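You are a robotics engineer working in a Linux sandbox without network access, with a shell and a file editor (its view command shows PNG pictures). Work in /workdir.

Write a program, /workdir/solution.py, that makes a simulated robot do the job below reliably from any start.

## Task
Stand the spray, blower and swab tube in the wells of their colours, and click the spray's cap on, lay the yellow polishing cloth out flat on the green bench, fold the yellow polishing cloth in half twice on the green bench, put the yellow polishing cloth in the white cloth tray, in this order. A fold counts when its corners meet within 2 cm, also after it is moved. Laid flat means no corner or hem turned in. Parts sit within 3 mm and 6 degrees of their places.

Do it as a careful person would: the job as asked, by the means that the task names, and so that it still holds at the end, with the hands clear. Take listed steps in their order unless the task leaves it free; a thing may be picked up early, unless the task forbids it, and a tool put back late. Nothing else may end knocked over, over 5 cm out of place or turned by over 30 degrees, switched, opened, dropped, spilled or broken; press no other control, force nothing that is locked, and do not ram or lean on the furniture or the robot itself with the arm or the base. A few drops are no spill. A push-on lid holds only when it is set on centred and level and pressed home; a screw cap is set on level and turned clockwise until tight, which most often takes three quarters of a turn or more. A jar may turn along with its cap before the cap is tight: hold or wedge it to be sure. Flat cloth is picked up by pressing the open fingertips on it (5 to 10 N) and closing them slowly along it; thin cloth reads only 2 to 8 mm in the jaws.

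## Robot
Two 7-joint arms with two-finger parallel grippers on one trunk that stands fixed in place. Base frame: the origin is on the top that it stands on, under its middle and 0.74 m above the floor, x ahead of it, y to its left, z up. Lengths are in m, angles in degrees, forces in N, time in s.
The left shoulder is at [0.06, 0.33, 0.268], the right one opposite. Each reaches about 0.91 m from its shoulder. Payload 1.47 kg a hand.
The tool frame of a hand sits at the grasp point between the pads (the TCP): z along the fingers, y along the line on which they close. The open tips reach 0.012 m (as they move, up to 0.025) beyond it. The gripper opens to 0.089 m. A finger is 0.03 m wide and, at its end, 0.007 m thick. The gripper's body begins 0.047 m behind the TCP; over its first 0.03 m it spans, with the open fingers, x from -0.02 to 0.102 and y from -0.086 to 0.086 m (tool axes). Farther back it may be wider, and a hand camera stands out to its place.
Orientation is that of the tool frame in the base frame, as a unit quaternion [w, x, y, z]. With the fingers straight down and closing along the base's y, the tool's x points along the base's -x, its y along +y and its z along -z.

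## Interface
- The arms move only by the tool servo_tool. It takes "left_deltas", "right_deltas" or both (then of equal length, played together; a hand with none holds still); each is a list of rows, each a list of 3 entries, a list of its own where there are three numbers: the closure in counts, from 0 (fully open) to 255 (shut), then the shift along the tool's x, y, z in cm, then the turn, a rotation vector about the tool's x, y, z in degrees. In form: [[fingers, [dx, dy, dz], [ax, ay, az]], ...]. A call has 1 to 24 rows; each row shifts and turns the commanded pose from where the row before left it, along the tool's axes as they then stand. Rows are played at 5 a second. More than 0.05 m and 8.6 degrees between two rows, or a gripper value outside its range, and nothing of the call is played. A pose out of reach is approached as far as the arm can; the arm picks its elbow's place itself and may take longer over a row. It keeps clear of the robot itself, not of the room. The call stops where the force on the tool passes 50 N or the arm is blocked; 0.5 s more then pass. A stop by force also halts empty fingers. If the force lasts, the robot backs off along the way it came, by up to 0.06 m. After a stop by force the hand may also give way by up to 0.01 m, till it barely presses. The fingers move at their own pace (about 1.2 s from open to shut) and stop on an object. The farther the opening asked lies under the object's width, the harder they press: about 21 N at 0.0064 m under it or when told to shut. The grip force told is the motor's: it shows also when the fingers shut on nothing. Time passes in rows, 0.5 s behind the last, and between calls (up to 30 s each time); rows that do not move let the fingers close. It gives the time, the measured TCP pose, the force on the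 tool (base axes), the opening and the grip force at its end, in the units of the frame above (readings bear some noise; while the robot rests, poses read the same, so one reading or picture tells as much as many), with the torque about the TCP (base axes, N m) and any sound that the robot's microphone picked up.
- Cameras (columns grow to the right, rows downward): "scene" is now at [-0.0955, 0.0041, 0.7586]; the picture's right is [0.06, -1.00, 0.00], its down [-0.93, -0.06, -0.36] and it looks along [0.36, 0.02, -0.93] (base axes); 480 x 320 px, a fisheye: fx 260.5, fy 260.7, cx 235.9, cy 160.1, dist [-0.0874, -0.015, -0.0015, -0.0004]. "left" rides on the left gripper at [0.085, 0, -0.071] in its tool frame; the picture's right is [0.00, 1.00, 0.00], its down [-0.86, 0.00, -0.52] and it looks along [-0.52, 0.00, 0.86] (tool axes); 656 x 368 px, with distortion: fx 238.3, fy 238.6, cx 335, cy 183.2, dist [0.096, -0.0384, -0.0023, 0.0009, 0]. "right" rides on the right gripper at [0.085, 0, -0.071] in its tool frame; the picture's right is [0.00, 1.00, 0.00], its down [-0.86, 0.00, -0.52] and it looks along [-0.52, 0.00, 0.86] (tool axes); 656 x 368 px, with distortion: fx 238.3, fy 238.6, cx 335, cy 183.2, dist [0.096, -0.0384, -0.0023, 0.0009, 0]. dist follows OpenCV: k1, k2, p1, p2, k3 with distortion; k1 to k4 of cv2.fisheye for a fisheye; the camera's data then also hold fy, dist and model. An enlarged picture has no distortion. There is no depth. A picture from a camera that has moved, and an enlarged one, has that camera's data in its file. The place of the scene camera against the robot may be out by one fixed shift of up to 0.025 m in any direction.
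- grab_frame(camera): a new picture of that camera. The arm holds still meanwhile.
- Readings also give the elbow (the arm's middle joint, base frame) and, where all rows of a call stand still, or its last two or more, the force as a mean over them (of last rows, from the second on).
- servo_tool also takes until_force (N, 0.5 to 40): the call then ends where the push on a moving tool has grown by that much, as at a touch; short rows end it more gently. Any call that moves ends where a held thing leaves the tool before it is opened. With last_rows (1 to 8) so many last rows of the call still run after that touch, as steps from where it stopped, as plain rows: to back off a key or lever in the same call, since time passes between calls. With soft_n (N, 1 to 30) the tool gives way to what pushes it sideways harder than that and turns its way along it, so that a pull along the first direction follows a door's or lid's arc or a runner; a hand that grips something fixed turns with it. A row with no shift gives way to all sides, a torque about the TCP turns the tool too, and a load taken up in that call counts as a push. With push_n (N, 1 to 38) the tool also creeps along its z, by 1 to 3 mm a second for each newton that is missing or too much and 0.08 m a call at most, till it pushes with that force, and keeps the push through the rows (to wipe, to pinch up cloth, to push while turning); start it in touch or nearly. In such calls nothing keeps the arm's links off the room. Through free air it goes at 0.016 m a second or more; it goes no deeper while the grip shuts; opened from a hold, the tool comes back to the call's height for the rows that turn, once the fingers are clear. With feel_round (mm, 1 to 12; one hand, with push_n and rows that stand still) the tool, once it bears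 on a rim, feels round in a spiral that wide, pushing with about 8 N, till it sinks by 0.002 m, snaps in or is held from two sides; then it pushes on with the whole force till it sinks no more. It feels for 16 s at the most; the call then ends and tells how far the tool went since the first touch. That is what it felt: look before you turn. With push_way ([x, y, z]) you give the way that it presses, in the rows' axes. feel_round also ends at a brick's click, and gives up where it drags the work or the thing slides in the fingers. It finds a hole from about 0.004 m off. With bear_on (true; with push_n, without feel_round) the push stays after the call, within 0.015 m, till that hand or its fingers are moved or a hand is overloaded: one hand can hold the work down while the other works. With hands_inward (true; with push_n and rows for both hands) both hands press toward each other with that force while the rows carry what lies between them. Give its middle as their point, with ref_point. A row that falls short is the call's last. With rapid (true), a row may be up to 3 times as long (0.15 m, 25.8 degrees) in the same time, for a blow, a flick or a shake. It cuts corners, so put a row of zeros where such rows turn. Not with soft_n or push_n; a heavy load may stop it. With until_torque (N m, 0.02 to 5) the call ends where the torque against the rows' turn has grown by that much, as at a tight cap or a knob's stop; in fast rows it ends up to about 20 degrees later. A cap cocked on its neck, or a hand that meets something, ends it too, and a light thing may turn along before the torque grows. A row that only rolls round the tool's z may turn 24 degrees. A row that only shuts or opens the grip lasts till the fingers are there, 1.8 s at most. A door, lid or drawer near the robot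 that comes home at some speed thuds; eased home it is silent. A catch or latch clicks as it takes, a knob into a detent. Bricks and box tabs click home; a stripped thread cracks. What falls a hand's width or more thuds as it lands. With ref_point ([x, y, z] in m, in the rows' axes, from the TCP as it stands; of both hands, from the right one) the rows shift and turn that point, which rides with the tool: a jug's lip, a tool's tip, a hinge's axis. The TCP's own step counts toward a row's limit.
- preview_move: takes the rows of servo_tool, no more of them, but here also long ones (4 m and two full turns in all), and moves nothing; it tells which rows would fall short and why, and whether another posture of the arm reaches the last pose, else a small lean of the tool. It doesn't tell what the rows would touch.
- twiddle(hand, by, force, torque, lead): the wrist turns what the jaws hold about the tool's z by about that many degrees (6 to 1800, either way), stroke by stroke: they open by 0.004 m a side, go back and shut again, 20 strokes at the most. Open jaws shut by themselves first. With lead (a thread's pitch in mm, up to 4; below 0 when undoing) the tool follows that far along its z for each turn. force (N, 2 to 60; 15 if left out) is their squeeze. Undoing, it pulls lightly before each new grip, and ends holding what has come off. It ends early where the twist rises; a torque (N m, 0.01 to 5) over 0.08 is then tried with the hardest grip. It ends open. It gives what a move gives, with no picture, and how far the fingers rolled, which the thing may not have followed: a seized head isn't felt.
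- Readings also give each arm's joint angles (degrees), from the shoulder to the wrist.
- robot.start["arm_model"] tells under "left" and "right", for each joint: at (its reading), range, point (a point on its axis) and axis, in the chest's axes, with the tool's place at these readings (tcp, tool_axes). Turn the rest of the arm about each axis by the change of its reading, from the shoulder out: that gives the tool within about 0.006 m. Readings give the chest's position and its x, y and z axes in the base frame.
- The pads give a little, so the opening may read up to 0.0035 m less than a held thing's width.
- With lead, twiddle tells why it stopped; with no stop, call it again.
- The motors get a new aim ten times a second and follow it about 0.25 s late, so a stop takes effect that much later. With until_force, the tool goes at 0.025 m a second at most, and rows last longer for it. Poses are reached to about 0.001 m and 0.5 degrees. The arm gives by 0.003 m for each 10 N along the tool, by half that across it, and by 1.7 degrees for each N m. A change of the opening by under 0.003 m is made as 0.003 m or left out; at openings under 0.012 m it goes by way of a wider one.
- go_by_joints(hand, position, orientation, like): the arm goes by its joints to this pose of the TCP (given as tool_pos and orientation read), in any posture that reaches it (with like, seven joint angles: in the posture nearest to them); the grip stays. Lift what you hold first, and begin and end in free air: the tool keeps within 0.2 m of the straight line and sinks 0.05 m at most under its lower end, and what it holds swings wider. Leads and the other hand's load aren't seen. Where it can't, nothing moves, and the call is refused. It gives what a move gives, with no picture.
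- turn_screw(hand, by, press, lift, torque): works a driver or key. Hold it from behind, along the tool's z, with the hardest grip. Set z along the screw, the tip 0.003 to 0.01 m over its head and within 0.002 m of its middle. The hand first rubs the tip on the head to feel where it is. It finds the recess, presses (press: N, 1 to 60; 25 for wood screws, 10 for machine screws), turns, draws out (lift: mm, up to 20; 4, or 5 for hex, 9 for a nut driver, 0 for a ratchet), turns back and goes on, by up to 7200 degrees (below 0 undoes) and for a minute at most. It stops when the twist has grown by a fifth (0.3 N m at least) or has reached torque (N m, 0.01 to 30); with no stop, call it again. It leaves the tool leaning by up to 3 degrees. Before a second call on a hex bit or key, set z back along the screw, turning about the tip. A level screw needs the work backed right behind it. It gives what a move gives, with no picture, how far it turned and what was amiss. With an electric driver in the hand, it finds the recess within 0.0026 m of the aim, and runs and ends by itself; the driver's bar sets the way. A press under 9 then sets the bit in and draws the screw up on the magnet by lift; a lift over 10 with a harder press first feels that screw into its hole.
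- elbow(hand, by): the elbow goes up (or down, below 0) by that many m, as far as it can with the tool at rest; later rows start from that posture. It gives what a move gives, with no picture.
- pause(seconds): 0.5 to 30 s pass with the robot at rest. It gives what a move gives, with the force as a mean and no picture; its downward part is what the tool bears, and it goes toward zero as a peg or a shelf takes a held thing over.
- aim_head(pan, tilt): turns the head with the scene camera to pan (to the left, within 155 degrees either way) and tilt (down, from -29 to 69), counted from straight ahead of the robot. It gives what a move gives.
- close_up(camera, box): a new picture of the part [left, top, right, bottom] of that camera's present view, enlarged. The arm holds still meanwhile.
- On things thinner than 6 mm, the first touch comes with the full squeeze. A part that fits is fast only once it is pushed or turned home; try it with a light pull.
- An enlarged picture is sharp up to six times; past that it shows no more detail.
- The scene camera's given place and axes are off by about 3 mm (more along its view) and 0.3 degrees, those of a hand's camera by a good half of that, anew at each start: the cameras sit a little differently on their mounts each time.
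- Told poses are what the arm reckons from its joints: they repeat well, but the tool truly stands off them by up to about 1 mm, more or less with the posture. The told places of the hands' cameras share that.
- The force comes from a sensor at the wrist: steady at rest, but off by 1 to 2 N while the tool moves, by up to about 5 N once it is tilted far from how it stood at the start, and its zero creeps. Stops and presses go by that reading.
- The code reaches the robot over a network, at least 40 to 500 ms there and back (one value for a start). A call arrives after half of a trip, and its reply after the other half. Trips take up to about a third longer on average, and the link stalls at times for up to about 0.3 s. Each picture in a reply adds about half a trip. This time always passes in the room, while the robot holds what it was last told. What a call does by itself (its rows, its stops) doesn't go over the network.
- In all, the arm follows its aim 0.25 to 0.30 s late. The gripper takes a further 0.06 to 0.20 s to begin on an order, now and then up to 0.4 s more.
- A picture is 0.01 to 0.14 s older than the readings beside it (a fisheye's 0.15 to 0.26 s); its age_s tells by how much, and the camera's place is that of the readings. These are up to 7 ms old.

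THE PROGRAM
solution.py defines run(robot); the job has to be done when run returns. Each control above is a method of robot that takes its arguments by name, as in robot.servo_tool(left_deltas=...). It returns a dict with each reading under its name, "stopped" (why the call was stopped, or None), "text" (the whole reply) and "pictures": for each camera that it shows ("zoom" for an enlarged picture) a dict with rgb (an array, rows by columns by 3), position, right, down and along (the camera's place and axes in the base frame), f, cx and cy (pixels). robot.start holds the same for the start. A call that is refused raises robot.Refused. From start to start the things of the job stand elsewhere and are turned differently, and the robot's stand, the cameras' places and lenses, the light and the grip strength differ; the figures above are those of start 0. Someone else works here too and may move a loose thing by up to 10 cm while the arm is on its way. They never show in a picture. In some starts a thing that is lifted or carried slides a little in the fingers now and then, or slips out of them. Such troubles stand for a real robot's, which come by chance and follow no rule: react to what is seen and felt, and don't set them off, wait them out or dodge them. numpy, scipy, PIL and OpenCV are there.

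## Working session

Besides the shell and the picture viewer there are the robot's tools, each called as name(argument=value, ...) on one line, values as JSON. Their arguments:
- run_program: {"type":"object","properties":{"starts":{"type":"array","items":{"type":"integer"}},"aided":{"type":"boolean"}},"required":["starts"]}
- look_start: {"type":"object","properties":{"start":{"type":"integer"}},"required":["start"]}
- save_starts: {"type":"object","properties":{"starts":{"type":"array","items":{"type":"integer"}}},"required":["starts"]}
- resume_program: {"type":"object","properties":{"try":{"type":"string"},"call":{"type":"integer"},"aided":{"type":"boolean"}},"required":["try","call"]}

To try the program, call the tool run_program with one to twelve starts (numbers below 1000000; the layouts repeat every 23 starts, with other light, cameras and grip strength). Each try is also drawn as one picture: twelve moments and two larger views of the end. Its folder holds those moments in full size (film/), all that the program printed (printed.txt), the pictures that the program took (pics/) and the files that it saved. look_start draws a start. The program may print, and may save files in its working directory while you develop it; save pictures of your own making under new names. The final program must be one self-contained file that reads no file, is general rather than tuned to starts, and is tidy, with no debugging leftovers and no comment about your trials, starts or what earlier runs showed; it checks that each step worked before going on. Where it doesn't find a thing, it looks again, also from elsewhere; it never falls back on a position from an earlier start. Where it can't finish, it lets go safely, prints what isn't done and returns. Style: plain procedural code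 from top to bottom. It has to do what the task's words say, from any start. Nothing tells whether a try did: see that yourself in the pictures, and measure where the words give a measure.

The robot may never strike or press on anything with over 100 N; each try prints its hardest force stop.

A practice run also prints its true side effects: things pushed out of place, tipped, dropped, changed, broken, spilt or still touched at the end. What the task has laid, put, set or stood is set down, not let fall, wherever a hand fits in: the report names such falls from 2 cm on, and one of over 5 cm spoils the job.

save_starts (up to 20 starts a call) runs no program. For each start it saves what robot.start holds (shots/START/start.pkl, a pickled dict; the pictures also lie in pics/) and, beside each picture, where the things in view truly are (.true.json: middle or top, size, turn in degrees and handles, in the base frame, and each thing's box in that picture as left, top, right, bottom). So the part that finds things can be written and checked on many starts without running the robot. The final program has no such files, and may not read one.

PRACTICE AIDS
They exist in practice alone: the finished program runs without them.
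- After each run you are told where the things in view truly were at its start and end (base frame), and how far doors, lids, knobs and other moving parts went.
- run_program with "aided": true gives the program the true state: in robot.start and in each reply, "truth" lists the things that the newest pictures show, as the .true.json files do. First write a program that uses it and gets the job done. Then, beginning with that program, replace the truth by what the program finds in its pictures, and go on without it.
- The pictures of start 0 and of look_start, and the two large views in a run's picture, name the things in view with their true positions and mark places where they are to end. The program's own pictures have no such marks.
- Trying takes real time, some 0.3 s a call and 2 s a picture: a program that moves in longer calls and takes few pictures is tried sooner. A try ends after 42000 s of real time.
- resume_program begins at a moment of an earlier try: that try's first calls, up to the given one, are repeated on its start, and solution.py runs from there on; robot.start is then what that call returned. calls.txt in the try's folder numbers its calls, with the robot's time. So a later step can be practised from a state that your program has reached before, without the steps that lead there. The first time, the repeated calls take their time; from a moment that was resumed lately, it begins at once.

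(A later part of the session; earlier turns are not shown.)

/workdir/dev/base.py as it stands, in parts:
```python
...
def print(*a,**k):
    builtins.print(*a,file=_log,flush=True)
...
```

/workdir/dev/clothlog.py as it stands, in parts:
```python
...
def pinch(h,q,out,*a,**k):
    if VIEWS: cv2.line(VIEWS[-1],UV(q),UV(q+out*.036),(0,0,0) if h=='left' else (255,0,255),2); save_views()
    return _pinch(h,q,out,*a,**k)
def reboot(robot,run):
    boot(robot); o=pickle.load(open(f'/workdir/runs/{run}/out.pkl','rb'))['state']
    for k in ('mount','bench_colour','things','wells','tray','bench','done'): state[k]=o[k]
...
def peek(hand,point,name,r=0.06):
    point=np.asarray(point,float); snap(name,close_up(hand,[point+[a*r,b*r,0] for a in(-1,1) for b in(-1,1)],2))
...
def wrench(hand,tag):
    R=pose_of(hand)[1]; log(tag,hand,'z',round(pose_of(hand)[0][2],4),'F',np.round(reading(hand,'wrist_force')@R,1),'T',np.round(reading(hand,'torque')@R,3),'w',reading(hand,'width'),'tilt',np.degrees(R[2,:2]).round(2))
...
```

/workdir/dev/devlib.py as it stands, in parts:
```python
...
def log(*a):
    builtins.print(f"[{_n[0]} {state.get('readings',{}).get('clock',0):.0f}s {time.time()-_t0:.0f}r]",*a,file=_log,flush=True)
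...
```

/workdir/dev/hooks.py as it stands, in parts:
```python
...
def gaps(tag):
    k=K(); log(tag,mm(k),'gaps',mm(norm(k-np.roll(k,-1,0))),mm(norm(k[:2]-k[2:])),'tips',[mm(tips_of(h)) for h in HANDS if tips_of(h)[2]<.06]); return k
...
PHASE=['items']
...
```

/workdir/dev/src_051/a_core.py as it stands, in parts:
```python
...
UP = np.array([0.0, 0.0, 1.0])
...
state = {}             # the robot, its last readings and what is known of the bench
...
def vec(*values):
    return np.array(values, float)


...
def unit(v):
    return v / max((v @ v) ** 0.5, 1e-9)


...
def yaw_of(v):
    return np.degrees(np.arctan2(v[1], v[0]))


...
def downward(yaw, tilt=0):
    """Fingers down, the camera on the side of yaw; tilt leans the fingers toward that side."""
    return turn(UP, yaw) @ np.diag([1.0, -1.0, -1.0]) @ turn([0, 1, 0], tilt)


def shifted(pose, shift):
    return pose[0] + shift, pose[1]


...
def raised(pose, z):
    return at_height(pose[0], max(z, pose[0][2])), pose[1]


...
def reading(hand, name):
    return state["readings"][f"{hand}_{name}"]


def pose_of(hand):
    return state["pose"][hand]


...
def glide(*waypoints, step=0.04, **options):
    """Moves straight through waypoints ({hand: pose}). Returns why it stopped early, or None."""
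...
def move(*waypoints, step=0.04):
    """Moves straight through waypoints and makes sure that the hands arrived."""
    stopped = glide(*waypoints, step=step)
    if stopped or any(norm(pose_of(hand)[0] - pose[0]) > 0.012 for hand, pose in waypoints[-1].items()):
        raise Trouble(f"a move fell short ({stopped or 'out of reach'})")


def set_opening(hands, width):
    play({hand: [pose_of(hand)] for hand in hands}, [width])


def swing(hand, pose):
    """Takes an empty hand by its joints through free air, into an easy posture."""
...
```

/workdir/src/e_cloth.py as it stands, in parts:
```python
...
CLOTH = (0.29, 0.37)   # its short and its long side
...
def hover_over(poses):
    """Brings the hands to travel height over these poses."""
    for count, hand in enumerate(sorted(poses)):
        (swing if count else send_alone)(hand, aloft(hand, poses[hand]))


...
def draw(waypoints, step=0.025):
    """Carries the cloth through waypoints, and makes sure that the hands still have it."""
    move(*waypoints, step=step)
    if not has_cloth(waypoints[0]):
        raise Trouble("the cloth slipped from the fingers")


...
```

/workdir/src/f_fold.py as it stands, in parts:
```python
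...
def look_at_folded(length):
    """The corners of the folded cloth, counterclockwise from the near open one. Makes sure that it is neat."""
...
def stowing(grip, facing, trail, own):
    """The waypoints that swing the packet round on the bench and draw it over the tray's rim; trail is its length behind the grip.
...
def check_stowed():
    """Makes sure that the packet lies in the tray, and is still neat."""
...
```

```bash
cd /workdir; cat src/c_bench.py
```

```text
# ---------------------------------------------------------------- the things on the bench

# Each thing is round: its coloured bands and its bulk are lists of (height, radius). The middle of the pads
# takes it at "grip" (height, thickness) where it stands, else at "waist". A thing's place is a pair (foot, axis).
THINGS = {
    "spray": dict(colour="pale", radius=0.017, height=0.11, grip=(0.068, 0.0335), waist=(0.062, 0.0335), bands=[
        ("blue", [(0, 0.0168), (0.0145, 0.0168)]), ("blue", [(0.0563, 0.0173), (0.079, 0.0168), (0.086, 0.008)])],
        bulk=[(0.086, 0.017), (0.116, 0.0135)], mark=("navy", 0.064)),
    "blower": dict(colour="red", radius=0.023, height=0.125, grip=(0.081, 0.014), waist=(0.03, 0.046), bands=[
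        ("red", [(0, 0.023), (0.0432, 0.023), (0.075, 0.007)]), ("dark", [(0.077, 0.0073), (0.124, 0.002)])],
        bulk=[(0.055, 0.023), (0.075, 0.016), (0.125, 0.007)], mark=("red", 0.01)),
    "swab tube": dict(colour="green", radius=0.0145, height=0.09, grip=(0.07, 0.029), waist=(0.055, 0.028), bands=[
        ("green", [(0, 0.0138), (0.0325, 0.0138)]), ("green", [(0.07, 0.0138), (0.08, 0.0145), (0.09, 0.0145)])],
        bulk=[(0.09, 0.015)], mark=("green", 0.026)),
    "cap": dict(colour="navy", radius=0.0135, height=0.03, grip=(0.024, 0.0266), waist=(0.024, 0.0266), bands=[
        ("navy", [(0, 0.0133), (0.0285, 0.0133)])],
        bulk=[(0.03, 0.0135)], mark=("navy", 0.015))}
WELL_OF = {"spray": "blue", "blower": "red", "swab tube": "green"}
WELL_RADIUS = {"green": 0.0187, "red": 0.0278, "blue": 0.0217}
WELL_FLOOR, WELL_RIM = 0.005, 0.0335
TRAY_HALF, TRAY_FLOOR, TRAY_RIM = vec(0.12, 0.10, 0), 0.004, 0.025
CIRCLE = np.array([heading(angle)[:2] for angle in range(0, 360, 12)])


def round_parts(bands, foot, axis=UP):
    a = unit(cross(axis, [0.3, 0.5, 0.01]))
    ring = CIRCLE @ [a, cross(axis, a)]
    return [(colour, np.vstack([foot + height * axis + radius * ring for height, radius in profile]))
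            for colour, profile in bands]


def thing_parts(name, foot, axis=UP):
    return round_parts(THINGS[name]["bands"], foot, axis)


def well_parts(colour, middle):
    radius = WELL_RADIUS[colour]
    return round_parts([(colour, [(WELL_FLOOR, radius), (WELL_RIM, radius)])], at_height(middle, 0))


def tray_parts(x, y, yaw):
    corners = vec(*itertools.product((-1, 1), (-1, 1), (0,))) * TRAY_HALF @ turn(UP, yaw).T + [x, y, 0]
    return [("white", np.vstack([corners + 0.002 * UP, corners + TRAY_RIM * UP]))]


def in_work_area(point):
    return WALL_X < point[0] < 0.75 and abs(point[1]) < 0.6


def find_wells(picture):
    """The middles of the rack's wells by colour, or None: three rings in a close row."""
    rings = {colour: [] for colour in WELL_RADIUS}
    for colour, found in rings.items():
        for pixel in blobs(picture, colour):
            guess = point_under(picture, pixel, 0.02)
            if in_work_area(guess):
                found.append(fit(picture, lambda v: well_parts(colour, v), guess[:2], [0.008] * 2))
    for trio in sorted(itertools.product(*rings.values()), key=lambda trio: -sum(score for score, _ in trio)):
        gaps = sorted(norm(a[1] - b[1]) for a, b in itertools.combinations(trio, 2))
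        if min(score for score, _ in trio) > 0.5 and gaps[1] < 0.075 and gaps[0] + gaps[1] - gaps[2] < 0.003:
            return {colour: at_height(middle, WELL_FLOOR) for colour, (_, middle) in zip(rings, trio)}
    return None


def find_tray(picture):
    """The tray's (x, y, yaw), or None."""
    fits = [fit(picture, lambda v: tray_parts(*v), [*guess[:2], yaw], [0.02, 0.02, 8])
            for guess in (point_under(picture, pixel, 0.015) for pixel in blobs(picture, "white", 3000))
            if in_work_area(guess) for yaw in (0, 45, 90, 135)]
    score, place = max(fits, key=lambda found: found[0], default=(0, None))
    return place if score > 0.55 and in_view(picture, tray_parts(*place)[0][1]).all() else None


def without_others(picture, name):
    """A picture without the wells and the other things whose colour could be taken for this one's."""
    parts = [part for colour, middle in state["wells"].items() for part in well_parts(colour, middle)]
    if name == "cap" and "spray" in state["things"]:
        parts += thing_parts("spray", *state["things"]["spray"])
    return blank(picture, parts)


def floor_at(point):
    """The height of what a loose thing rests on there."""
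    x, y, yaw = state["tray"]
    if any(norm((point - middle)[:2]) < 0.03 for middle in state["wells"].values()):
        return WELL_FLOOR
    inside = np.all(np.abs((point - [x, y, 0]) @ turn(UP, yaw))[:2] < TRAY_HALF[:2])
    return TRAY_FLOOR if inside else 0.0


def fit_standing(picture, name, guess, reach=0.008):
    z = floor_at(guess)
    score, found = fit(picture, lambda v: thing_parts(name, at_height(v, z)), guess[:2], [reach] * 2)
    return score, (at_height(found, z), UP)


def fit_lying(picture, name, middle, yaw, reach=0.008):
    thing = THINGS[name]

    def place(v):
        centre = at_height(v, floor_at(middle) + thing["radius"])
        return centre - heading(v[2]) * thing["height"] / 2, heading(v[2])
    score, found = fit(picture, lambda v: thing_parts(name, *place(v)), [*middle[:2], yaw], [reach, reach, 15])
    (foot, axis), (colour, height) = place(found), thing["mark"]
    mark = foot + height * axis + thing["radius"] * unit(cross(cross(axis, picture["position"] - foot), axis))
    return score * (0.7 + 0.3 * sample(picture["colour"][colour], project(picture, [[mark]]))[0, 0]), (foot, axis)


def find_thing(picture, name):
    """The score and the place of a loose thing's best match in a picture, standing or lying."""
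    thing, picture = THINGS[name], without_others(picture, name)
    spots = [(pixel, (profile[0][0] + profile[-1][0]) / 2)
             for pixel in blobs(picture, thing["colour"]) for _, profile in thing["bands"]]
    guesses = [point_under(picture, pixel, height) for pixel, height in spots]
    fits = [fit_standing(picture, name, guess) for guess in guesses if in_work_area(guess)]
    best = max(fits, key=lambda found: found[0], default=(0, None))
    if best[0] < 0.6:
        guesses = [(point_under(picture, pixel, thing["radius"]) + heading(yaw) * (thing["height"] / 2 - height), yaw)
                   for pixel, height in spots for yaw in range(0, 360, 20)]
        guesses = [(middle, yaw) for middle, yaw in guesses if in_work_area(middle)]
        guesses.sort(key=lambda guess: -contrast(picture, thing_parts(
            name, guess[0] - heading(guess[1]) * thing["height"] / 2, heading(guess[1])), 4))
        fits = [fit_lying(picture, name, *guess) for guess in guesses[:4]]
        foot, axis = max(fits, key=lambda found: found[0], default=(0, (np.zeros(3), UP)))[1]
        fits += [fit_lying(picture, name, foot + share * thing["height"] * axis, yaw_of(-axis)) for share in (0.3, 0.5)]
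        best = max([best] + [(score - 0.08, place) for score, place in fits], key=lambda found: found[0])
    return best


def spot_things(picture):
    """Notes the place of each loose thing that a picture shows, and returns their names."""
    seen = []
    for name in THINGS:
        if name not in state["done"]:
            score, place = find_thing(picture, name)
            if score > 0.3:
                state["things"][name] = place
                seen.append(name)
    return seen


def lookouts():
    return [("right", (vec(0.40, -0.27, 0.33), downward(90, 20))), ("right", (vec(0.38, -0.20, 0.26), downward(0, -10))),
            ("right", (vec(0.52, -0.36, 0.28), downward(-5, 5))), ("right", (vec(0.29, -0.14, 0.26), downward(50, -12))),
            ("right", (vec(0.30, -0.52, 0.26), downward(-50, -15))), ("right", (vec(0.45, -0.02, 0.33), downward(20, 15))),
            ("left", (vec(0.42, 0.20, 0.36), downward(0, 15))), ("left", (vec(0.29, 0.14, 0.26), downward(-50, -12)))]


def parking(hand):
    return vec(0.36, 0.52 * SIDE[hand], 0.27), downward(30 * SIDE[hand], -5)


def rise(hand):
    """Takes a hand up to travel height."""
    pose = pose_of(hand)
    if pose[0][2] < TRAVEL_Z - 0.01:
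        if abs(reading(hand, "joint angles")[2]) > 10:
            command("elbow", hand=hand, by=0.1)
        glide(*({hand: step} for step in approach(hand, pose)[2::-1]))


def send_alone(hand, pose):
    """Takes an empty hand to a pose in free air, with the other hand out of its way."""
    other = HANDS[hand == "left"]
    if pose_of(other)[0][1] * SIDE[other] < 0.4:
        rise(other)
        swing(other, parking(other))
    rise(hand)
    swing(hand, pose)


def look_from(hand, pose):
    """Takes a picture from a pose, and notes where it shows the bench's top."""
    state["opening"][hand] = OPEN
    send_alone(hand, pose)
    if reading(hand, "width") < OPEN - 0.003:
        set_opening([hand], OPEN)
    if hand not in state["mount"]:
        calibrate_camera(hand)
    picture = photograph(hand)
    state["bench"] = state["bench"] | (sample(picture["colour"]["bench"], project(picture, bench_grid(0.005))) > 0.5)
    return picture


def survey_bench():
    """Looks from one place after another until the rack, the tray and the loose things are found."""
    pictures = []
    for lookout in lookouts():
        pictures.append(look_from(*lookout))
        state["wells"] = state["wells"] or find_wells(pictures[-1])
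        if state["tray"] is None:
            state["tray"] = find_tray(pictures[-1])
        while pictures and state["wells"] and state["tray"] is not None:
            spot_things(pictures.pop(0))
        if len(state["things"]) == len(THINGS):
            break
    if pictures:
        raise Trouble("the rack or the tray was not found")
    bearing = yaw_of(state["wells"]["red"] - shoulder("right"))
    over = at_height(state["wells"]["red"], TRAVEL_Z) + 0.1 * heading(bearing), downward(bearing, -15)
    picture = look_from("right", unfolded("right", over))
    rings = [points for colour, middle in state["wells"].items() for _, points in well_parts(colour, middle)]
    state["wells"] = find_wells(close_up("right", rings, 20)) or find_wells(picture) or state["wells"]


def search_for(name):
    for lookout in lookouts():
        if name in spot_things(look_from(*lookout)):
            return
    raise Trouble(f"the {name} was not found")


def bench_posts(but=None):
    """Upright cylinders (x, y, radius, top) that cover what stands on the bench."""
    posts = robot_posts() + [(*middle[:2], WELL_RADIUS[colour], WELL_RIM) for colour, middle in state["wells"].items()]
    x, y, yaw = state["tray"]
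    rim = [TRAY_HALF * [a, b, 0] for a in np.linspace(-1, 1, 21) for b in np.linspace(-1, 1, 17)
           if 1 in (abs(a), abs(b))]
    posts += [(*(turn(UP, yaw) @ point + [x, y, 0])[:2], 0.003, TRAY_RIM) for point in rim]
    for name, (foot, axis) in state["things"].items():
        thing = THINGS[name]
        if name != but and axis[2] > 0.5:
            posts += [(*foot[:2], radius, foot[2] + top) for top, radius in thing["bulk"]]
        elif name != but:
            posts += [(*(foot + share * thing["height"] * axis)[:2], thing["radius"], foot[2] + thing["radius"])
                      for share in (0.1, 0.3, 0.5, 0.7, 0.9)]
    return np.array(posts)
```

```bash
cd /workdir; cat src/d_items.py
```

```text
# ---------------------------------------------------------------- standing things in the rack

PAD = 0.01             # from the TCP to the middle of the pads
CAP_SEAT = 0.086       # the height of the cap's foot on the spray
HOVER = 0.035          # how high a carried thing passes over its goal


def clearance(hand, poses, width, posts, load=()):
    """The least gap on the way through poses, below 0 where it is out of easy reach.

    load is a list of spheres (x, y, z, radius) in the tool frame."""
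    least, before = 1.0, None
    way = [between(a, b, share) for a, b in zip(poses, poses[1:])
           for share in np.arange(0, 1, 1 / (1 + int(max(norm(b[0] - a[0]) / 0.025, turn_between(a, b) / 12))))]
    for pose in poses[-1:] + way[::-1]:
        easy = posture(hand, pose)
        if easy is None or least <= 0 or (before is not None and np.abs(easy[0] - before).max() > 45):
            return -1.0
        spheres = hand_spheres(pose, width)
        carried = [(*(pose[0] + pose[1] @ sphere[:3]), sphere[3]) for sphere in load]
        least = min(least, gap_to_posts(np.vstack([spheres, *carried]), posts),
                    (spheres[:, 2] - spheres[:, 3] + 0.015 * (spheres[:, 3] < 0.01)).min(),
                    gap_to_posts(vec([*easy[2], 0.055]), robot_posts()))
        before = easy[0]
    return least


def grip_of(name, place):
    return THINGS[name]["grip" if place[1][2] > 0.5 else "waist"]


def yaws_for(place):
    """The hand's yaws that suit a standing or a lying thing."""
    return range(-180, 180, 15) if abs(place[1][2]) > 0.5 else [yaw_of(place[1]), yaw_of(-place[1])]


def grip_pose(name, place, yaw, tilt):
    axes = downward(yaw, tilt)
    pads = place[0] + grip_of(name, place)[0] * place[1]
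    if name == "blower" and place[1][2] > 0.5:
        return pads - FINGER_REACH * axes[:, 2], axes  # the tips alone bear on its tapering nozzle
    lowest = 0.0165 * np.cos(np.radians(tilt)) + 0.015 * abs(np.sin(np.radians(tilt)))
    pads[2] = max(pads[2], floor_at(pads) + lowest + 0.002)
    return pads - PAD * axes[:, 2], axes


def in_tool(pose, place):
    return (place[0] - pose[0]) @ pose[1], place[1] @ pose[1]


def set_pose(held, place, yaw):
    """The hand's pose that puts a held thing (its place in the tool frame) in a place."""
    tilt = np.arctan2(held[1][0], -held[1][2]) - np.arctan2(place[1] @ heading(yaw), place[1][2])
    axes = downward(yaw, np.degrees(tilt))
    return place[0] - axes @ held[0], axes


def load_spheres(name, held):
    thing = THINGS[name]
    heights = np.arange(0.008, thing["height"], 0.012)
    radii = [next(radius for top, radius in thing["bulk"] if top >= height) for height in heights]
    return [(*(held[0] + max(height, 0.7 * radius) * held[1]), radius) for height, radius in zip(heights, radii)]


def home_of(name):
    if name == "cap":
        return state["things"]["spray"][0] + CAP_SEAT * UP, UP
    return state["wells"][WELL_OF[name]], UP


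def spare_spots(posts):
    """Free spots on the bench, the handiest first."""
    room = cv2.distanceTransform(np.uint8(state["bench"]), cv2.DIST_L2, 5) * 0.005
    spots = bench_grid(0.005)[::6, ::6][room[::6, ::6] > 0.04]
    gaps = [min(gap_to_posts(vec([*spot, 0]), posts), 0.09) for spot in spots]
    order = np.argsort([abs(norm((spot - shoulder("right"))[:2]) - 0.48) + 0.2 * abs(spot[1] + 0.25) - 4 * gap
                        for spot, gap in zip(spots, gaps)])
    return [spots[k] for k in order if gaps[k] > 0.04]


def carry_route(hand, name, grip, goal, held, width, posts):
    """The lowest clear way from a grip to a pose just over the goal's rim, or None."""
    foot = goal[0] + goal[1] @ held[0]
    rim = WELL_FLOOR + THINGS["spray"]["height"] if foot[2] > CAP_SEAT else WELL_RIM
    over = shifted(goal, max(rim + HOVER - foot[2], HOVER) * UP)
    lifted = shifted(grip, 0.03 * UP)
    for lift, radius in itertools.product((0.0, 0.025, 0.05, 0.09, 0.12), (0.25, 0.3, 0.36)):
        z = goal[0][2] - foot[2] + WELL_RIM + HOVER + lift
        first, last = raised(lifted, z), raised(over, z)
        middle = raised(between(first, last, 0.5), last[0][2] - 0.03)
        route = [lifted, unfolded(hand, first, radius - 0.03), unfolded(hand, middle, radius),
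                 unfolded(hand, last, min(radius, 0.27)), over]
        if clearance(hand, route[1:], width, posts, load_spheres(name, held)) > 0.008 \
                and clearance(hand, route[:2], width, posts, load_spheres(name, held)) > 0.003:
            return route
    return None


def plan_transfer(hand, name, goals, slack):
    """The easiest way to take a thing to one of some places, or None. The jaws open by slack more than it needs."""
    place, posts = state["things"][name], bench_posts(but=name)
    width = grip_of(name, place)[1]
    choices = []

    def cost(pose, opening):
        gap = clearance(hand, approach(hand, pose), opening, posts)
        if gap < 0.003:
            return np.inf
        joints = posture(hand, pose)[0]
        return max(0.02 - gap, 0) / 0.008 + (joints[4] / 60) ** 2 + (joints[6] / 130) ** 2 + ramp(joints[3], 160, 177)

    for tilt in (0, -10, -20, -30, -40, -48, 12) if place[1][2] > 0.5 else (0, -20, -30, -36, 30, 45, 55, 62):
        puts, pairs = {}, []
        for yaw in yaws_for(place):
            grip = grip_pose(name, place, yaw, tilt)
            held, first = in_tool(grip, place), cost(grip, width + slack)
            kind = tuple(np.round(held[1], 2))
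            if first < np.inf and kind not in puts:
                puts[kind] = [(cost(set_pose(held, goal, to), width + 0.014), goal, to)
                              for goal in goals for to in yaws_for(goal)]
            pairs += [(abs(tilt) / 25 + first + second + abs(wrap(yaw - to)) / 180, yaw, tilt, goal, to)
                      for second, goal, to in puts.get(kind, []) if first + second < np.inf]
        choices += sorted(pairs, key=lambda pair: pair[0])[:12]
    for _, yaw, tilt, goal, to in sorted(choices, key=lambda choice: choice[0]):
        grip = grip_pose(name, place, yaw, tilt)
        held = in_tool(grip, place)
        if carry_route(hand, name, grip, set_pose(held, goal, to), held, width, posts):
            return dict(hand=hand, yaw=yaw, tilt=tilt, goal=goal, goal_yaw=to, opening=width + slack)
    return None


def handy_lies(name, spots, posts):
    """Ways to lay a thing on these spots, such that a slanted grip can then stand it up."""
    thing, places = THINGS[name], []
    for spot, aside in itertools.product(spots, (0, -25, 25)):
        yaw = yaw_of(spot - shoulder("right")) + aside
        place = spot + heading(yaw) * thing["height"] / 2 + thing["radius"] * UP, -heading(yaw)
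        if clearance("right", approach("right", grip_pose(name, place, yaw, 55)), 0.075, posts) > 0.006:
            places.append(place)
    return places[:18:3]


def choose_transfer(name):
    """Plans the way home for a thing; failing that, to stand it on a spare spot or to lay it there more handily."""
    standing, posts = state["things"][name][1][2] > 0.5, bench_posts(but=name)
    spots = spare_spots(posts)
    upright = [(spot, UP) for spot in spots[:24:4]]
    aims = ([home_of(name)], upright) if standing else (upright, handy_lies(name, spots[:40], posts))
    for hand, slack, goals in itertools.product(HANDS[::-1], (0.026, 0.01), aims):
        plan = plan_transfer(hand, name, goals, slack)
        if plan:
            return dict(plan, home=standing and goals is not upright)
    raise Trouble(f"there is no room to grip the {name}")


def thing_points(name, place):
    return np.vstack([points for _, points in thing_parts(name, *place)])


def refine_place(hand, name, place):
    """A thing's place as an enlarged picture shows it, or None if it is not there."""
    picture = without_others(close_up(hand, thing_points(name, place)), name)
    if abs(place[1][2]) > 0.5:
        score, found = fit_standing(picture, name, place[0], 0.003)
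    else:
        score, found = fit_lying(picture, name, place[0] + place[1] * THINGS[name]["height"] / 2, yaw_of(place[1]), 0.003)
    return found if score > 0.3 and norm(found[0] - place[0]) < 0.008 else None


def pick_up(name, plan):
    """Grips a thing, looking at it again on the way. Returns the grip's pose, or None if the thing is not as planned."""
    hand, place = plan["hand"], state["things"][name]
    width = grip_of(name, place)[1]
    way = approach(hand, grip_pose(name, place, plan["yaw"], plan["tilt"]))
    send_alone(hand, way[0])
    if hand not in state["mount"]:
        look_from(hand, way[0])
    state["opening"][hand] = plan["opening"]
    for pose in way[:2]:
        move({hand: pose})
        if name not in spot_things(photograph(hand)) and pose is way[1]:
            del state["things"][name]
            return None
        now = state["things"][name]
        if (norm(now[0] - place[0]) > 0.012 or now[1] @ place[1] < 0.98
                or clearance(hand, way, plan["opening"], bench_posts(but=name)) < 0):
            return None
    place = refine_place(hand, name, now)
    if place is None:
        return None
    yaw = min(yaws_for(place), key=lambda yaw: abs(wrap(yaw - plan["yaw"])))
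    state["things"][name], way = place, approach(hand, grip_pose(name, place, yaw, plan["tilt"]))
    move({hand: way[2]}, step=0.02)
    if glide({hand: way[3]}, step=0.005, until_force=5):
        return None
    set_opening([hand], 0)
    return way[3] if abs(reading(hand, "width") - width) < 0.007 else None


def press_down(hand, force, **options):
    play({hand: [pose_of(hand)] * 6}, push_n=force, push_way=(-UP @ pose_of(hand)[1]).tolist(), **options)


def lower_to(hand, pose):
    """Lowers the held thing till it touches. Returns how far over the pose that was."""
    if not glide({hand: shifted(pose, 0.006 * UP)}, step=0.005, until_force=4):
        glide({hand: shifted(pose, -0.004 * UP)}, step=0.0015, until_force=4)
    return pose_of(hand)[0][2] - pose[0][2]


def carry(hand, route):
    """Takes the held thing through a route. Returns whether that went well."""
    return not (glide({hand: route[0]}, step=0.015) or glide(*({hand: pose} for pose in route[1:]), step=0.025))


def insert(hand, goal, feel):
    """Lowers the held thing into its well, feeling for the way in if told to. Returns whether it went in."""
    short = lower_to(hand, goal)
    if short > 0.024 and feel:
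        press_down(hand, 8, feel_round=6)
    elif 0.006 < short < 0.024:
        lower_to(hand, goal)
    return pose_of(hand)[0][2] - goal[0][2] < 0.02


def set_cap_on(hand, goal, feel):
    """Sets the held cap on the spray, and presses as hard as the grip allows. Returns whether it went on."""
    spray = state["things"]["spray"]
    score, found = fit_standing(close_up(hand, thing_points("spray", spray)), "spray", spray[0], 0.002)
    if score > 0.2 and norm(found[0] - spray[0]) < 0.004:
        goal, state["things"]["spray"] = shifted(goal, found[0] - spray[0]), found
    move({hand: raised(goal, pose_of(hand)[0][2])})
    state["heard"] = ""
    if lower_to(hand, goal) > 0.019 and feel:
        press_down(hand, 8, feel_round=4)
    for force in (10, 20):
        if not state["heard"] and pose_of(hand)[0][2] - goal[0][2] < 0.019:
            press_down(hand, force, bear_on=True)
    return pose_of(hand)[0][2] - goal[0][2] < 0.009 or bool(state["heard"])


def click_cap(hand):
    """Presses on the cap with shut fingertips, unless it has clicked already."""
    axes = pose_of(hand)[1]
    tip = vec(-0.014 * np.clip(10 * axes[2, 0], -1, 1), 0, FINGER_REACH)
    for _ in range(2):
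        if not state["heard"]:
            touch = home_of("cap")[0] + THINGS["cap"]["height"] * UP - axes @ tip, axes
            set_opening([hand], 0)
            move({hand: shifted(touch, 0.02 * UP)}, step=0.02)
            lower_to(hand, touch)
            for force in (24, 38, 38):
                if not state["heard"]:
                    press_down(hand, force, bear_on=True)
            move({hand: approach(hand, touch)[1]}, step=0.02)
    if not state["heard"]:
        state["doubts"].append("the cap was pressed on, but no click was heard")


def transfer(name, plan, feel):
    """Takes a thing to the place of a plan, else back to where it was. Returns whether it got there."""
    hand, grip = plan["hand"], pick_up(name, plan)
    place, route = state["things"].get(name), None
    if grip:
        held, width = in_tool(grip, place), grip_of(name, place)[1]
        goal = set_pose(held, plan["goal"], plan["goal_yaw"])
        route = carry_route(hand, name, grip, goal, held, width, bench_posts(but=name))
    if route is None:
        set_opening([hand], max(reading(hand, "width") + 0.014, state["opening"][hand], 0.04))
        return False
    there = carry(hand, route)
    if there and plan["home"]:
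        there = (set_cap_on if name == "cap" else insert)(hand, goal, feel)
    elif there:
        lower_to(hand, goal)
    if reading(hand, "width") < 0.002:
        del state["things"][name]
        return False
    if not there:
        here = pose_of(hand)[0]
        done = min(range(len(route)), key=lambda k: norm(route[k][0] - here))
        if carry(hand, [shifted(pose, 0.01 * UP) for pose in route[done::-1]]):
            lower_to(hand, grip)
    set_opening([hand], width + 0.014)
    state["things"][name] = plan["goal"] if there else place
    return there


def is_home(hand, name):
    """Whether a thing is seen standing in its place."""
    home = home_of(name)
    picture = close_up(hand, thing_points(name, home), 25)
    score, found = fit(picture, lambda v: thing_parts(name, home[0] + [*v, 0]), [0, 0], [0.002] * 2)
    return score > (0.3 if name in ("blower", "cap") else 0.17) and norm(found) < 0.008


def put_home(name):
    for attempt in range(10):
        if name not in state["things"]:
            command("pause", seconds=2)
            search_for(name)
        plan = choose_transfer(name)
        hand = plan["hand"]
        if transfer(name, plan, feel=attempt % 3 == 2):
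            move(*({hand: pose} for pose in approach(hand, pose_of(hand))[2:0:-1]))
            if plan["home"] and is_home(hand, name):
                if name == "cap":
                    click_cap(hand)
                state["done"].append(name)
                return
            if plan["home"] or name not in spot_things(photograph(hand)):
                del state["things"][name]
    raise Trouble(f"the {name} could not be put in its place")
```

```bash
cd /workdir; cat dev/build.sh dev/cl.sh dev/last.sh dev/devlib.py dev/clothlog.py dev/hooks.py dev/e28.py dev/e30.py dev/redo.py; grep -n "def scoop" -A22 dev/src_051/f_fold.py; ls runs | tail -20
```

```text
cd /workdir; cat src/*.py dev/devlib.py "$@" > solution.py; python3 -m py_compile solution.py
# usage: cl.sh rundir [pattern to drop]  (compact cloth log)
grep -v -E "STOP servo_tool touch|transfer|\] home |${2:-XXXX}" $1/log.txt | sed -E 's/ [0-9]+s [0-9]+r\]/]/; s/, /,/g' | cut -c1-190
# usage: last.sh cols width files...   (log + montage of the newest run folder; width = of the whole montage)
cd /workdir; d=$(ls -d runs/* | tail -1); echo $d; sh dev/cl.sh $d; cd $d; c=$1; w=$2; shift; shift
[ -n "$c" ] && python3 ../../dev/mont.py /tmp/m.png $c $((w/c)) $(eval ls $@)


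# ======== dev only
import builtins, pickle, time
np.set_printoptions(precision=4,suppress=True,linewidth=170)
_log=open('log.txt','w'); _t0=time.time(); _n=[0]; TRUTH={}
def log(*a):
    builtins.print(f"[{_n[0]} {state.get('readings',{}).get('clock',0):.0f}s {time.time()-_t0:.0f}r]",*a,file=_log,flush=True)
def note_truth(r):
    for t in r.get('truth') or []:
        if 'centre' in t: TRUTH[t['name']]=t
        elif t['name']=='green bench': TRUTH['bench']=t
_command=command
def command(name,**kw):
    r=_command(name,**kw); _n[0]+=1; note_truth(r)
    if r.get('stopped'): log('STOP',name,r['stopped'][:110].replace('the force on the tool changed by as much as was asked','touch').split(';')[0])
    return r
def boot(robot):
    state.update(robot=robot,pose={},mount={},bench_colour={},things={},done=[],wells=None,tray=None,bench=False,heard="",doubts=[]); note_truth(robot.start)
    if 'left_tool_pos' not in robot.start: command('pause',seconds=0.5)
    else: take_readings(robot.start)
    state['opening']={h:(0 if reading(h,'width')<0.01 else min(OPEN,reading(h,'width'))) for h in HANDS}
def show(tag,h):
    log(tag,h,reading(h,'tool_pos'),'F',reading(h,'wrist_force'),'w',reading(h,'width'),reading(h,'finger_force'),'J',reading(h,'joint angles'))
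def cloth_truth(): return TRUTH.get('yellow polishing cloth')
def cinfo(tag):
    c=cloth_truth()
    if not c: return None
    k=np.array(c['own_corners']); log(tag,'open',c['lies_open'],'top',c['top_z'],k.tolist(),'sides',norm(k-np.roll(k,-1,0)).round(3)); return k
NAMES={'spray':'cleaner spray','blower':'dust blower','swab tube':'swab tube','cap':'spray cap'}
def short(v):
    if isinstance(v,dict): return '{..}' if 'goal_yaw' not in v else short(tuple(v[k] for k in ('hand','yaw','tilt','goal_yaw')))+('' if v.get('home',1) else short(v['goal']))
    if isinstance(v,np.ndarray): return str(v.round(4).tolist()) if v.size<=4 else '[]'
    if isinstance(v,(tuple,list)): return '('+','.join(short(x) for x in v[:5])+')'
    if isinstance(v,(float,np.floating)): return f'{v:.4g}'
    return str(v)
def trace(*names):
    for n in names:
        def wrapper(*a,_f=globals()[n],_n=n,**k):
            r=_f(*a,**k); log(_n,short(a),'->',short(r)); return r
        globals()[n]=wrapper
def true_place(name):
    t=TRUTH.get(NAMES[name]); return None if t is None else (t['centre'],t['tilt'])
VIEWS=[]; LAST={}
def top_view(p,pts=None,tag=''):
    x,y=np.mgrid[.65:.05:-.002,.46:-.34:-.002]
    im=np.ascontiguousarray(sample(np.float32(p['rgb']),project(p,np.stack([x,y,0*x+.003],-1))).astype(np.uint8)[...,::-1])
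    c=cloth_truth()
    if c:
        for i,k in enumerate(c['own_corners']): cv2.circle(im,UV(k),2,(255,0,0),-1); cv2.putText(im,f"{i}" + (f"^{k[2]*1000:.0f}" if k[2]>0.008 else ''),UV(k),0,.4,(255,0,0),1)
        tag+=f" open {c['lies_open']}"
    if pts is not None:
        for t in find_tips(pts): cv2.putText(im,f"{t['worth']*9.4:.0f}",tuple(np.add(UV(t['point']),(-8,12))),0,.35,(0,0,255),1)
    cv2.putText(im,tag,(2,12),0,.45,(255,255,255),1)
    VIEWS.append(im); save_views()
def UV(q): return (int((.46-q[1])*500),int((.65-q[0])*500))
def save_views():
    v=VIEWS+[0*VIEWS[0]]*(-len(VIEWS)%5)
    cv2.imwrite('views.png',np.vstack([np.hstack(v[i:i+5]) for i in range(0,len(v),5)]))
_outline=cloth_outline
def cloth_outline(p,*a,**k):
    pts=_outline(p,*a,**k)
    if p['f']<300 and PHASE[0]!='stow': return pts
    top_view(p,pts,str(_n[0]))
    LAST.setdefault('shots',[]).append(dict(pic={k:v for k,v in p.items() if k not in('colour','blurred','smooth','light')},truth=cloth_truth(),pts=pts,call=_n[0]))
    pickle.dump(dict(shots=LAST['shots'],state={k:v for k,v in state.items() if k not in('robot','readings')}),open('out.pkl','wb'))
    return pts
_pinch=pinch
def pinch(h,q,out,*a,**k):
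    if VIEWS: cv2.line(VIEWS[-1],UV(q),UV(q+out*.036),(0,0,0) if h=='left' else (255,0,255),2); save_views()
    return _pinch(h,q,out,*a,**k)
def reboot(robot,run):
    boot(robot); o=pickle.load(open(f'/workdir/runs/{run}/out.pkl','rb'))['state']
    for k in ('mount','bench_colour','things','wells','tray','bench','done'): state[k]=o[k]
def snap(name,p): cv2.imwrite(name+'.png',p['rgb'][...,::-1])
def rows(hand,items,**o):
    """items: (width, base-frame shift)"""
    R=pose_of(hand)[1]; state['opening'][hand]=items[-1][0]
    return command('servo_tool',**{hand+'_deltas':[[int(round(255*(1-w/OPEN))),(100*np.asarray(d,float)@R).tolist(),[0,0,0]] for w,d in items]},**o)
def tipcam(hand,name):
    p=pose_of(hand); t=p[0]+p[1][:,2]*0.02; snap(name,close_up(hand,[t+p[1][:,1]*.07,t-p[1][:,1]*.07,t+[0,0,.02]],4))
def peek(hand,point,name,r=0.06):
    point=np.asarray(point,float); snap(name,close_up(hand,[point+[a*r,b*r,0] for a in(-1,1) for b in(-1,1)],2))
def over(hand,point,yaw,z=0.12):
    return leaning(hand,at_height(point,z),yaw)
def wrench(hand,tag):
    R=pose_of(hand)[1]; log(tag,hand,'z',round(pose_of(hand)[0][2],4),'F',np.round(reading(hand,'wrist_force')@R,1),'T',np.round(reading(hand,'torque')@R,3),'w',reading(hand,'width'),'tilt',np.degrees(R[2,:2]).round(2))
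def press(hand,n,force,w=None):
    w=state['opening'][hand] if w is None else w
    return rows(hand,[(w,[0,0,0])]*n,push_n=force,bear_on=True)
def sceneshot(name,pts,r=0.03):
    s=command('grab_frame',camera='scene')['pictures']['scene']
    A=np.array([s['right'],s['down'],s['along']]); q=(np.asarray(pts,float)-s['position'])@A.T
    px=cv2.fisheye.distortPoints((q[:,:2]/q[:,2:])[None],np.array([[s['f'],0,s['cx']],[0,s['fy'],s['cy']],[0,0,1]]),np.array(s['dist'],float))[0]
    m=(px.min(0)+px.max(0))/2; h=max(np.ptp(px[:,0])/3,np.ptp(px[:,1])/2)/2+6; m=np.clip(m,[3*h,2*h],[480-3*h,320-2*h])
    snap(name,command('close_up',camera='scene',box=[int(v) for v in (m[0]-3*h,m[1]-2*h,m[0]+3*h,m[1]+2*h)])['pictures']['zoom'])
def both(hands,widths,force,still=3):
    d={h+'_deltas':[[int(round(255*(1-state['opening'][h]/OPEN))),[0,0,0],[0,0,0]]]*still+[[int(round(255*(1-w/OPEN))),[0,0,0],[0,0,0]] for w in widths] for h in hands}
    for h in hands: state['opening'][h]=widths[-1]
    return command('servo_tool',**d,push_n=force)
def topshot(name,pts,hand='left'):
    c=np.mean(pts,0); look_from(hand,(vec(min(c[0]+.1,.56),c[1],0.3),downward(0,10)))
    snap(name,close_up(hand,pts,25))
def tip_pose(tips,yaw,tilt=0):
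    R=downward(yaw,tilt); return np.asarray(tips,float)-FINGER_REACH*R[:,2]+UP*0.015*abs(np.sin(np.radians(tilt))),R
def shot(n,hands=HANDS):
    k=gaps(n); sceneshot(n,list(k)+[pose_of(h)[0] for h in hands])
def rel(path,ws): return [[int(round(255*(1-w/OPEN))),(100*a[1].T@(b[0]-a[0])).tolist(),Rotation.from_matrix(a[1].T@b[1]).as_rotvec(degrees=True).tolist()] for w,a,b in zip(ws[1:],path,path[1:])]
def send(hand,path,ws,**o):
    state['opening'][hand]=ws[-1]; return command('servo_tool',**{hand+'_deltas':rel(path,ws)},**o)
def K():
    TRUTH.pop('yellow polishing cloth',None); command('grab_frame',camera='scene'); c=cloth_truth()
    return np.array(c['own_corners']) if c else np.zeros((4,3))
def mm(v): return (np.asarray(v)*1000).round().astype(int).tolist()
def gaps(tag):
    k=K(); log(tag,mm(k),'gaps',mm(norm(k-np.roll(k,-1,0))),mm(norm(k[:2]-k[2:])),'tips',[mm(tips_of(h)) for h in HANDS if tips_of(h)[2]<.06]); return k
def after(name,f):
    g=globals()[name]
    def w(*a,**k):
        r=g(*a,**k); f(r,*a); return r
    globals()[name]=w
def before(name,f):
    g=globals()[name]
    def w(*a,**k):
        f(*a); return g(*a,**k)
    globals()[name]=w
PHASE=['items']
def phase(n): return lambda *a:(PHASE.__setitem__(0,n),log('==',n))
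def _cn(r,pic,guess,*a):
    c=cloth_truth()
    if c and r is not None:
        k=np.array(c['own_corners']); i=np.argsort(norm(k-r))[:2]; log('corner',mm((r-guess)[:2]),'truth-found',[mm(k[j]-r) for j in i if norm(k[j]-r)<.04])
    else: log('corner',r,guess)
after('corner_near',_cn)
after('pinch',lambda r,h,*a:log('pinch',h,reading(h,'width')))
after('stretch',lambda r,*a:log('stretch',round(2*(r+OFF_CORNER)+.015,3)))
after('clamp_end',lambda r,*a:(log('clamp',r,reading('left','width')),gaps('clamped')))
after('slide_strip',lambda r,c,d:log('slid',mm(d)))
def _shape(r,p):
    c=cloth_truth(); log('shape',mm(r[1]),mm(r[2]),'open',c and c['lies_open'],mm(r[0][:,:2]))
after('shape_of',_shape)
after('put_home',lambda r,n:log('home',n,true_place(n)))
after('attempt',lambda r,*a:r and log('TROUBLE',r))
import sys; before('set_down',lambda *a:log('set_down',a,sys.exc_info()[1]))
before('spread_cloth',phase('spread')); before('fold_lengthwise',phase('fold1')); before('fold_crosswise',phase('fold2')); before('stow_cloth',phase('stow'))
after('spread_cloth',lambda r:gaps('FLAT')); after('fold_lengthwise',lambda *a:gaps('FOLD1')); after('fold_crosswise',lambda *a:gaps('FOLD2')); after('stow_cloth',lambda *a:gaps('END'))
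before('let_go',lambda *a:PHASE[0]=='fold1' and gaps('held'))
after('draw',lambda r,w:PHASE[0]=='fold2' and tips_of('left')[2]<.04 and gaps('held2'))
trace('transfer')
def stowing(grip,facing,yaw):
    x,y,ty=state['tray']; T=vec(x,y,0)
    st=[(at_height(grip,.012),facing),(at_height(grip,.012)+[.03,-.02,0],facing-45),(T+[.0,.21,.012],-92),(T+[0,.15,.042],-92),(T+[0,.0,.042],-92),(T+[0,-.075,.038],-92),(T+[0,-.07,.012],-92)]
    out=[]
    for (a,fa),(b,fb) in zip(st,st[1:]):
        out+=[{'right':leaning('right',a+s*(b-a),fa+s*(fb-fa)+yaw)} for s in (.33,.67,1)]
    return out
def stow_cloth(corners):
    edge,out=(corners[1]+corners[2])/2,cross(unit(corners[2]-corners[1]),UP)
    grip,facing=edge-.036*out,yaw_of(out)
    w=stowing(grip,facing,90); log('clear',is_clear(w))
    hover_over({'right':leaning('right',grip,facing+90)})
    scoop('right',edge,out,facing+90,.036,.004); gaps('scooped')
    move(*w[:15],step=.02); shot('a',['right']); move(*w[15:],step=.01); shot('b',['right'])
    set_opening(["right"], 0.02)
    glide({"right": shifted(pose_of("right"), 0.05 * UP)}, step=0.012); gaps('END')
def run(robot):
    boot(robot); state.update({k:v for k,v in pickle.load(open('/workdir/runs/028_start1/out.pkl','rb'))['state'].items() if k in ('mount','bench_colour','things','wells','tray','bench')})
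    try:
        stow_cloth(look_at_folded(CLOTH[1]/2)); PHASE[0]='stow'; check_stowed()
    except Trouble as t: log('TROUBLE',t); print(t)
    peek('right',vec(*state['tray'][:2],0),'c',.11); shot('d',[])
def run(robot):
    reboot(robot,'028_start1')
    try:
        fold_crosswise(look_at_folded(CLOTH[1])); c=look_at_folded(CLOTH[1]/2); peek('left',c.mean(0),'a',.1); stow_cloth(c); check_stowed()
    except Trouble as t: log('TROUBLE',t); print(t)
    peek('right',vec(*state['tray'][:2],0),'c',.11)
import pickle,glob,numpy as np
for f in sorted(glob.glob('/workdir/src/[a-y]_*.py')): exec(open(f).read())
np.set_printoptions(precision=3,suppress=True,linewidth=200)
def redevelop(p,hand='left'):
    state['pose'][hand]=(np.zeros(3),np.eye(3)); q=develop(hand,{k:v for k,v in p.items() if k!='axes'}); q['position']=p['position']; return q
10:def scoop(hand, edge, out, yaw, span, step):
11-    """Pins the cloth with one finger, span inside an edge, and sweeps the other up to it over the bench.
12-
13-    The hand rolls, as the pinning finger stands higher by step. The cloth stays where it lies."""
14-    def pose(width, z):
15-        roll = np.degrees(np.arcsin(step / (max(width, 0.025) + 0.007)))
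16-        return pinned(at_height(edge - span * out, step + z), turn(cross(UP, out), roll) @ downward(yaw), width, out)
17-    widths = np.r_[[span + 0.008] * 4, np.linspace(span + 0.008, 0.012, 8), [0] * 4]
18-    play({hand: [raised(pose_of(hand), 0.04)]}, widths[:1])
19-    move({hand: pose(widths[0], 0.025)}, step=0.03)
20-    glide({hand: pose(widths[0], 0.01)}, {hand: pose(widths[0], 0.002)}, step=0.006)
21-    play({hand: [pose(width, 0.002) for width in widths]}, widths, push_n=6)
22-
23-
24-def take_corner(hand, spot, own):
25-    """Looks at a corner of the flat cloth from close by, and scoops up its hem beside it."""
26-    point, hem, end = spot
27-    out = cross(hem, UP)
28-    for _ in range(3):
29-        move({hand: leaning(hand, at_height(point, 0.09), yaw_of(hem) + own)})
30-        guess = point + end * OFF_CORNER * hem + OFF_HEM * out
31-        corner = corner_near(photograph(hand), guess, -end * hem, -out)
32-        if corner is None or norm(at_height(corner - guess, 0)) > 0.025:
040_start6
041_start6
042_start6
043_start1
044_start1
045_start1
046_start1
047_start1
048_start1
049_start1
050_start1
051_start10
051_start2
051_start3
051_start7
052_start1
053_start1
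054_start1
055_start1
056_start1
```

```bash
cd /workdir; sh dev/cl.sh runs/056_start1; sed -n 135,175p runs/056_start1/calls.txt | cut -c1-220; ls runs/056_start1 runs/056_start1/pics | head -60; sh dev/cl.sh runs/054_start1
```

```text
[3] shape [144,371,146,382] 5 open 0.51 [[215,196],[223,52],[594,51],[597,197]]
[3] == fold2
[9] slid 33
[13] shape [374,146,381,143] 6 open 0.51 [[246,67],[619,47],[629,193],[248,210]]
[18] clamp 25 0.0029
[19] clamped [[615,53,20],[621,49,9],[246,66,7],[252,69,9]] gaps [13,375,7,364] [369,370] tips [[613,113,5]]
[21] corner [0,-3] truth-found [[-1,2,7],[6,6,9]]
[23] held2 [[244,73,29],[251,67,24],[245,65,6],[249,69,7]] gaps [10,19,6,23] [24,17] tips [[269,128,22]]
[26] FOLD2 [[238,70,2],[246,65,11],[245,64,5],[249,68,6]] gaps [13,6,6,12] [10,7] tips []
[31] shape [183,152,198,145] 6 open 0.26 [[238,67],[420,54],[434,206],[236,212]]
[32] == stow
[42] pinch right 0.004
[47] END [[340,-109,11],[338,-124,14],[343,-92,7],[343,-102,10]] gaps [15,33,10,8] [18,23] tips [[426,-243,59]]
[51] TROUBLE the cloth does not lie in the tray
135 266.8 s grab_frame
136 267.9 s elbow
137 270.1 s servo_tool
138 272.9 s go_by_joints
139 273.1 s grab_frame
140 273.5 s close_up
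141 273.9 s close_up
142 276.1 s go_by_joints
143 278.1 s go_by_joints
144 279.6 s servo_tool
145 279.8 s grab_frame
146 282.4 s go_by_joints
147 284.4 s servo_tool
148 285.3 s servo_tool
149 287.4 s servo_tool
150 289.0 s servo_tool
151 292.3 s servo_tool
152 298.1 s servo_tool
153 300.6 s servo_tool
154 302.0 s servo_tool
155 303.9 s servo_tool
156 304.1 s grab_frame
157 305.2 s elbow
158 307.1 s servo_tool
159 308.7 s go_by_joints
160 308.9 s grab_frame
161 309.6 s close_up
runs/056_start1:
a.png
c.png
calls.txt
film
film.png
log.txt
out.pkl
pics
printed.txt
solution.py
views.png

runs/056_start1/pics:
140_zoom.json
140_zoom.png
142_left.json
142_left.png
143_zoom.json
143_zoom.png
144_left.json
144_left.png
153_left.json
153_left.png
154_zoom.json
154_zoom.png
161_scene.json
161_scene.png
163_left.json
163_left.png
165_scene.json
165_scene.png
168_scene.json
168_scene.png
172_left.json
172_left.png
173_zoom.json
173_zoom.png
174_zoom.json
174_zoom.png
178_right.json
178_right.png
191_scene.json
191_scene.png
195_right.json
195_right.png
196_zoom.json
196_zoom.png
[3] shape [199,157,188,138] 16 open 0.26 [[231,71],[429,53],[447,209],[259,207]]
[3] clear False
[9] scoop right 0.0096 22.7
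[10] scooped [[240,81,3],[254,64,6],[245,69,3],[249,73,4]] gaps [22,11,6,12] [13,10] tips [[404,135,3]]
[13] a [[360,-80,11],[352,-99,12],[352,-80,7],[355,-83,10]] gaps [21,20,5,6] [9,16] tips [[427,-246,35]]
[17] b [[361,-79,10],[351,-98,11],[351,-80,7],[355,-83,10]] gaps [21,18,6,7] [10,16] tips [[431,-241,12]]
[22] END [[361,-79,10],[351,-98,11],[351,-80,7],[355,-83,10]] gaps [21,18,6,7] [10,16] tips []
[26] shape [150,182,143,180] 8 open 0.25 [[348,-260],[497,-265],[501,-83],[358,-80]]
[28] d [[361,-79,10],[351,-98,11],[351,-80,7],[355,-83,10]] gaps [21,18,6,7] [10,16] tips []
```

```bash
cd /workdir; cat >> dev/devlib.py <<'EOF'
def variant():
    """next line of dev/queue.txt"""
    import fcntl
    with open('/workdir/dev/queue.txt','r+') as f:
        fcntl.flock(f,fcntl.LOCK_EX); L=f.read().strip().split('\n'); f.seek(0); f.truncate(); f.write('\n'.join(L[1:]))
    log('VARIANT',L[0]); return eval(L[0])
EOF
cat > dev/e31.py <<'EOF'
def run(robot):
    reboot(robot,'028_start1'); off,width,step,side=variant()
    try:
        corners=look_at_folded(CLOTH[1]/2); gaps('start')
        out = unit(corners[1] - corners[0] + corners[2] - corners[3])
        grip = (corners[1] + corners[2]) / 2 - off * out
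        waypoints = stowing(grip, yaw_of(out), ((grip - corners) @ out).max(), 90)
        if side:
            p=(vec(grip[0],0.41,0.07),downward(90,-35)); swing('left',raised(p,.2)); move({'left':p})
            peek('left',grip,'s0',.05)
        hover_over(waypoints[0])
        if side:
            _play=globals()['play']
            def play2(paths,openings=None,**o):
                if openings is not None and len(openings)==13:
                    peek('left',grip,'s1',.05); wrench('right','down')
                    for k,(a,b) in enumerate(((0,3),(3,6),(6,13))):
                        _play({h:p[a:b] for h,p in paths.items()},openings[a:b],**o,bear_on=True); peek('left',grip,f's{k+2}',.05); gaps(f'w{reading("right","width")}'); wrench('right','')
                else: return _play(paths,openings,**o)
            globals()['play']=play2
        pinch("right", grip, out, yaw_of(out) + 90, width, step); gaps('pinched')
        draw(waypoints[:4], step=0.02); gaps('swung')
        if side: return
        draw(waypoints[4:], step=0.02); gaps('in')
        set_opening(["right"], reading("right", "width") + 0.012)
        glide({"right": shifted(pose_of("right"), 0.05 * UP)}, step=0.012); gaps('END')
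        PHASE[0]='stow'; check_stowed()
    except Trouble as t: log('TROUBLE',t); print(t)
    peek('right',vec(*state['tray'][:2],0),'c',.11)
EOF
printf '.04,.05,.004,1\n.036,.044,.003,0\n' > dev/queue.txt
sh dev/build.sh dev/clothlog.py dev/hooks.py dev/e31.py
```

```text
(no output)
```

resume_program(try="056_start1", call=140, aided=true)

```text
start 1: the program ran to its end; ended at 300 s after 25 calls; force stops 0; side effects: polishing cloth is still touched; picture: runs/057_start1/film.png
truly, at the start (base frame, m): cleaner spray middle [0.275, -0.362, 0.055], turned 29.0 degrees; dust blower middle [0.118, -0.224, 0.063], turned -90.0 degrees; swab tube middle [0.587, -0.326, 0.045], turned -157.0 degrees; spray cap middle [0.51, -0.358, 0.015], turned -42.0 degrees; yellow polishing cloth middle [0.262, 0.199, 0.02], its own corners [[0.325, 0.157, 0.001], [0.372, 0.218, 0.014], [0.195, 0.275, 0.001], [0.24, 0.071, 0.003]], 23% lying open; green bench top [0.21, 0.05, 0.0], turned 90.0 degrees; white cloth tray top [0.43, -0.17, 0.004], turned 90.0 degrees; white cloth tray middle [0.43, -0.17, 0.013], turned 90.0 degrees
truly, at the end (base frame, m): cleaner spray middle [0.275, -0.362, 0.055], turned 29.0 degrees; dust blower middle [0.118, -0.224, 0.063], turned -90.0 degrees; swab tube middle [0.587, -0.326, 0.045], turned -157.0 degrees; spray cap middle [0.51, -0.358, 0.015], turned -42.0 degrees; yellow polishing cloth middle [0.354, 0.129, 0.008], its own corners [[0.249, 0.094, 0.005], [0.26, 0.086, 0.01], [0.248, 0.093, 0.003], [0.252, 0.095, 0.004]], 22% lying open; green bench top [0.21, 0.05, 0.0], turned 90.0 degrees; white cloth tray top [0.43, -0.17, 0.004], turned 90.0 degrees; white cloth tray middle [0.43, -0.17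, 0.013], turned 90.0 degrees; red test lead middle [0.258, 0.66, 0.003]; red plug middle [0.131, 0.634, 0.006], turned 90.0 degrees; red plug middle [0.131, 0.686, 0.006], turned 90.0 degrees; yellow test lead middle [0.258, 0.776, 0.003]; yellow plug middle [0.134, 0.75, 0.006], turned 90.0 degrees
```

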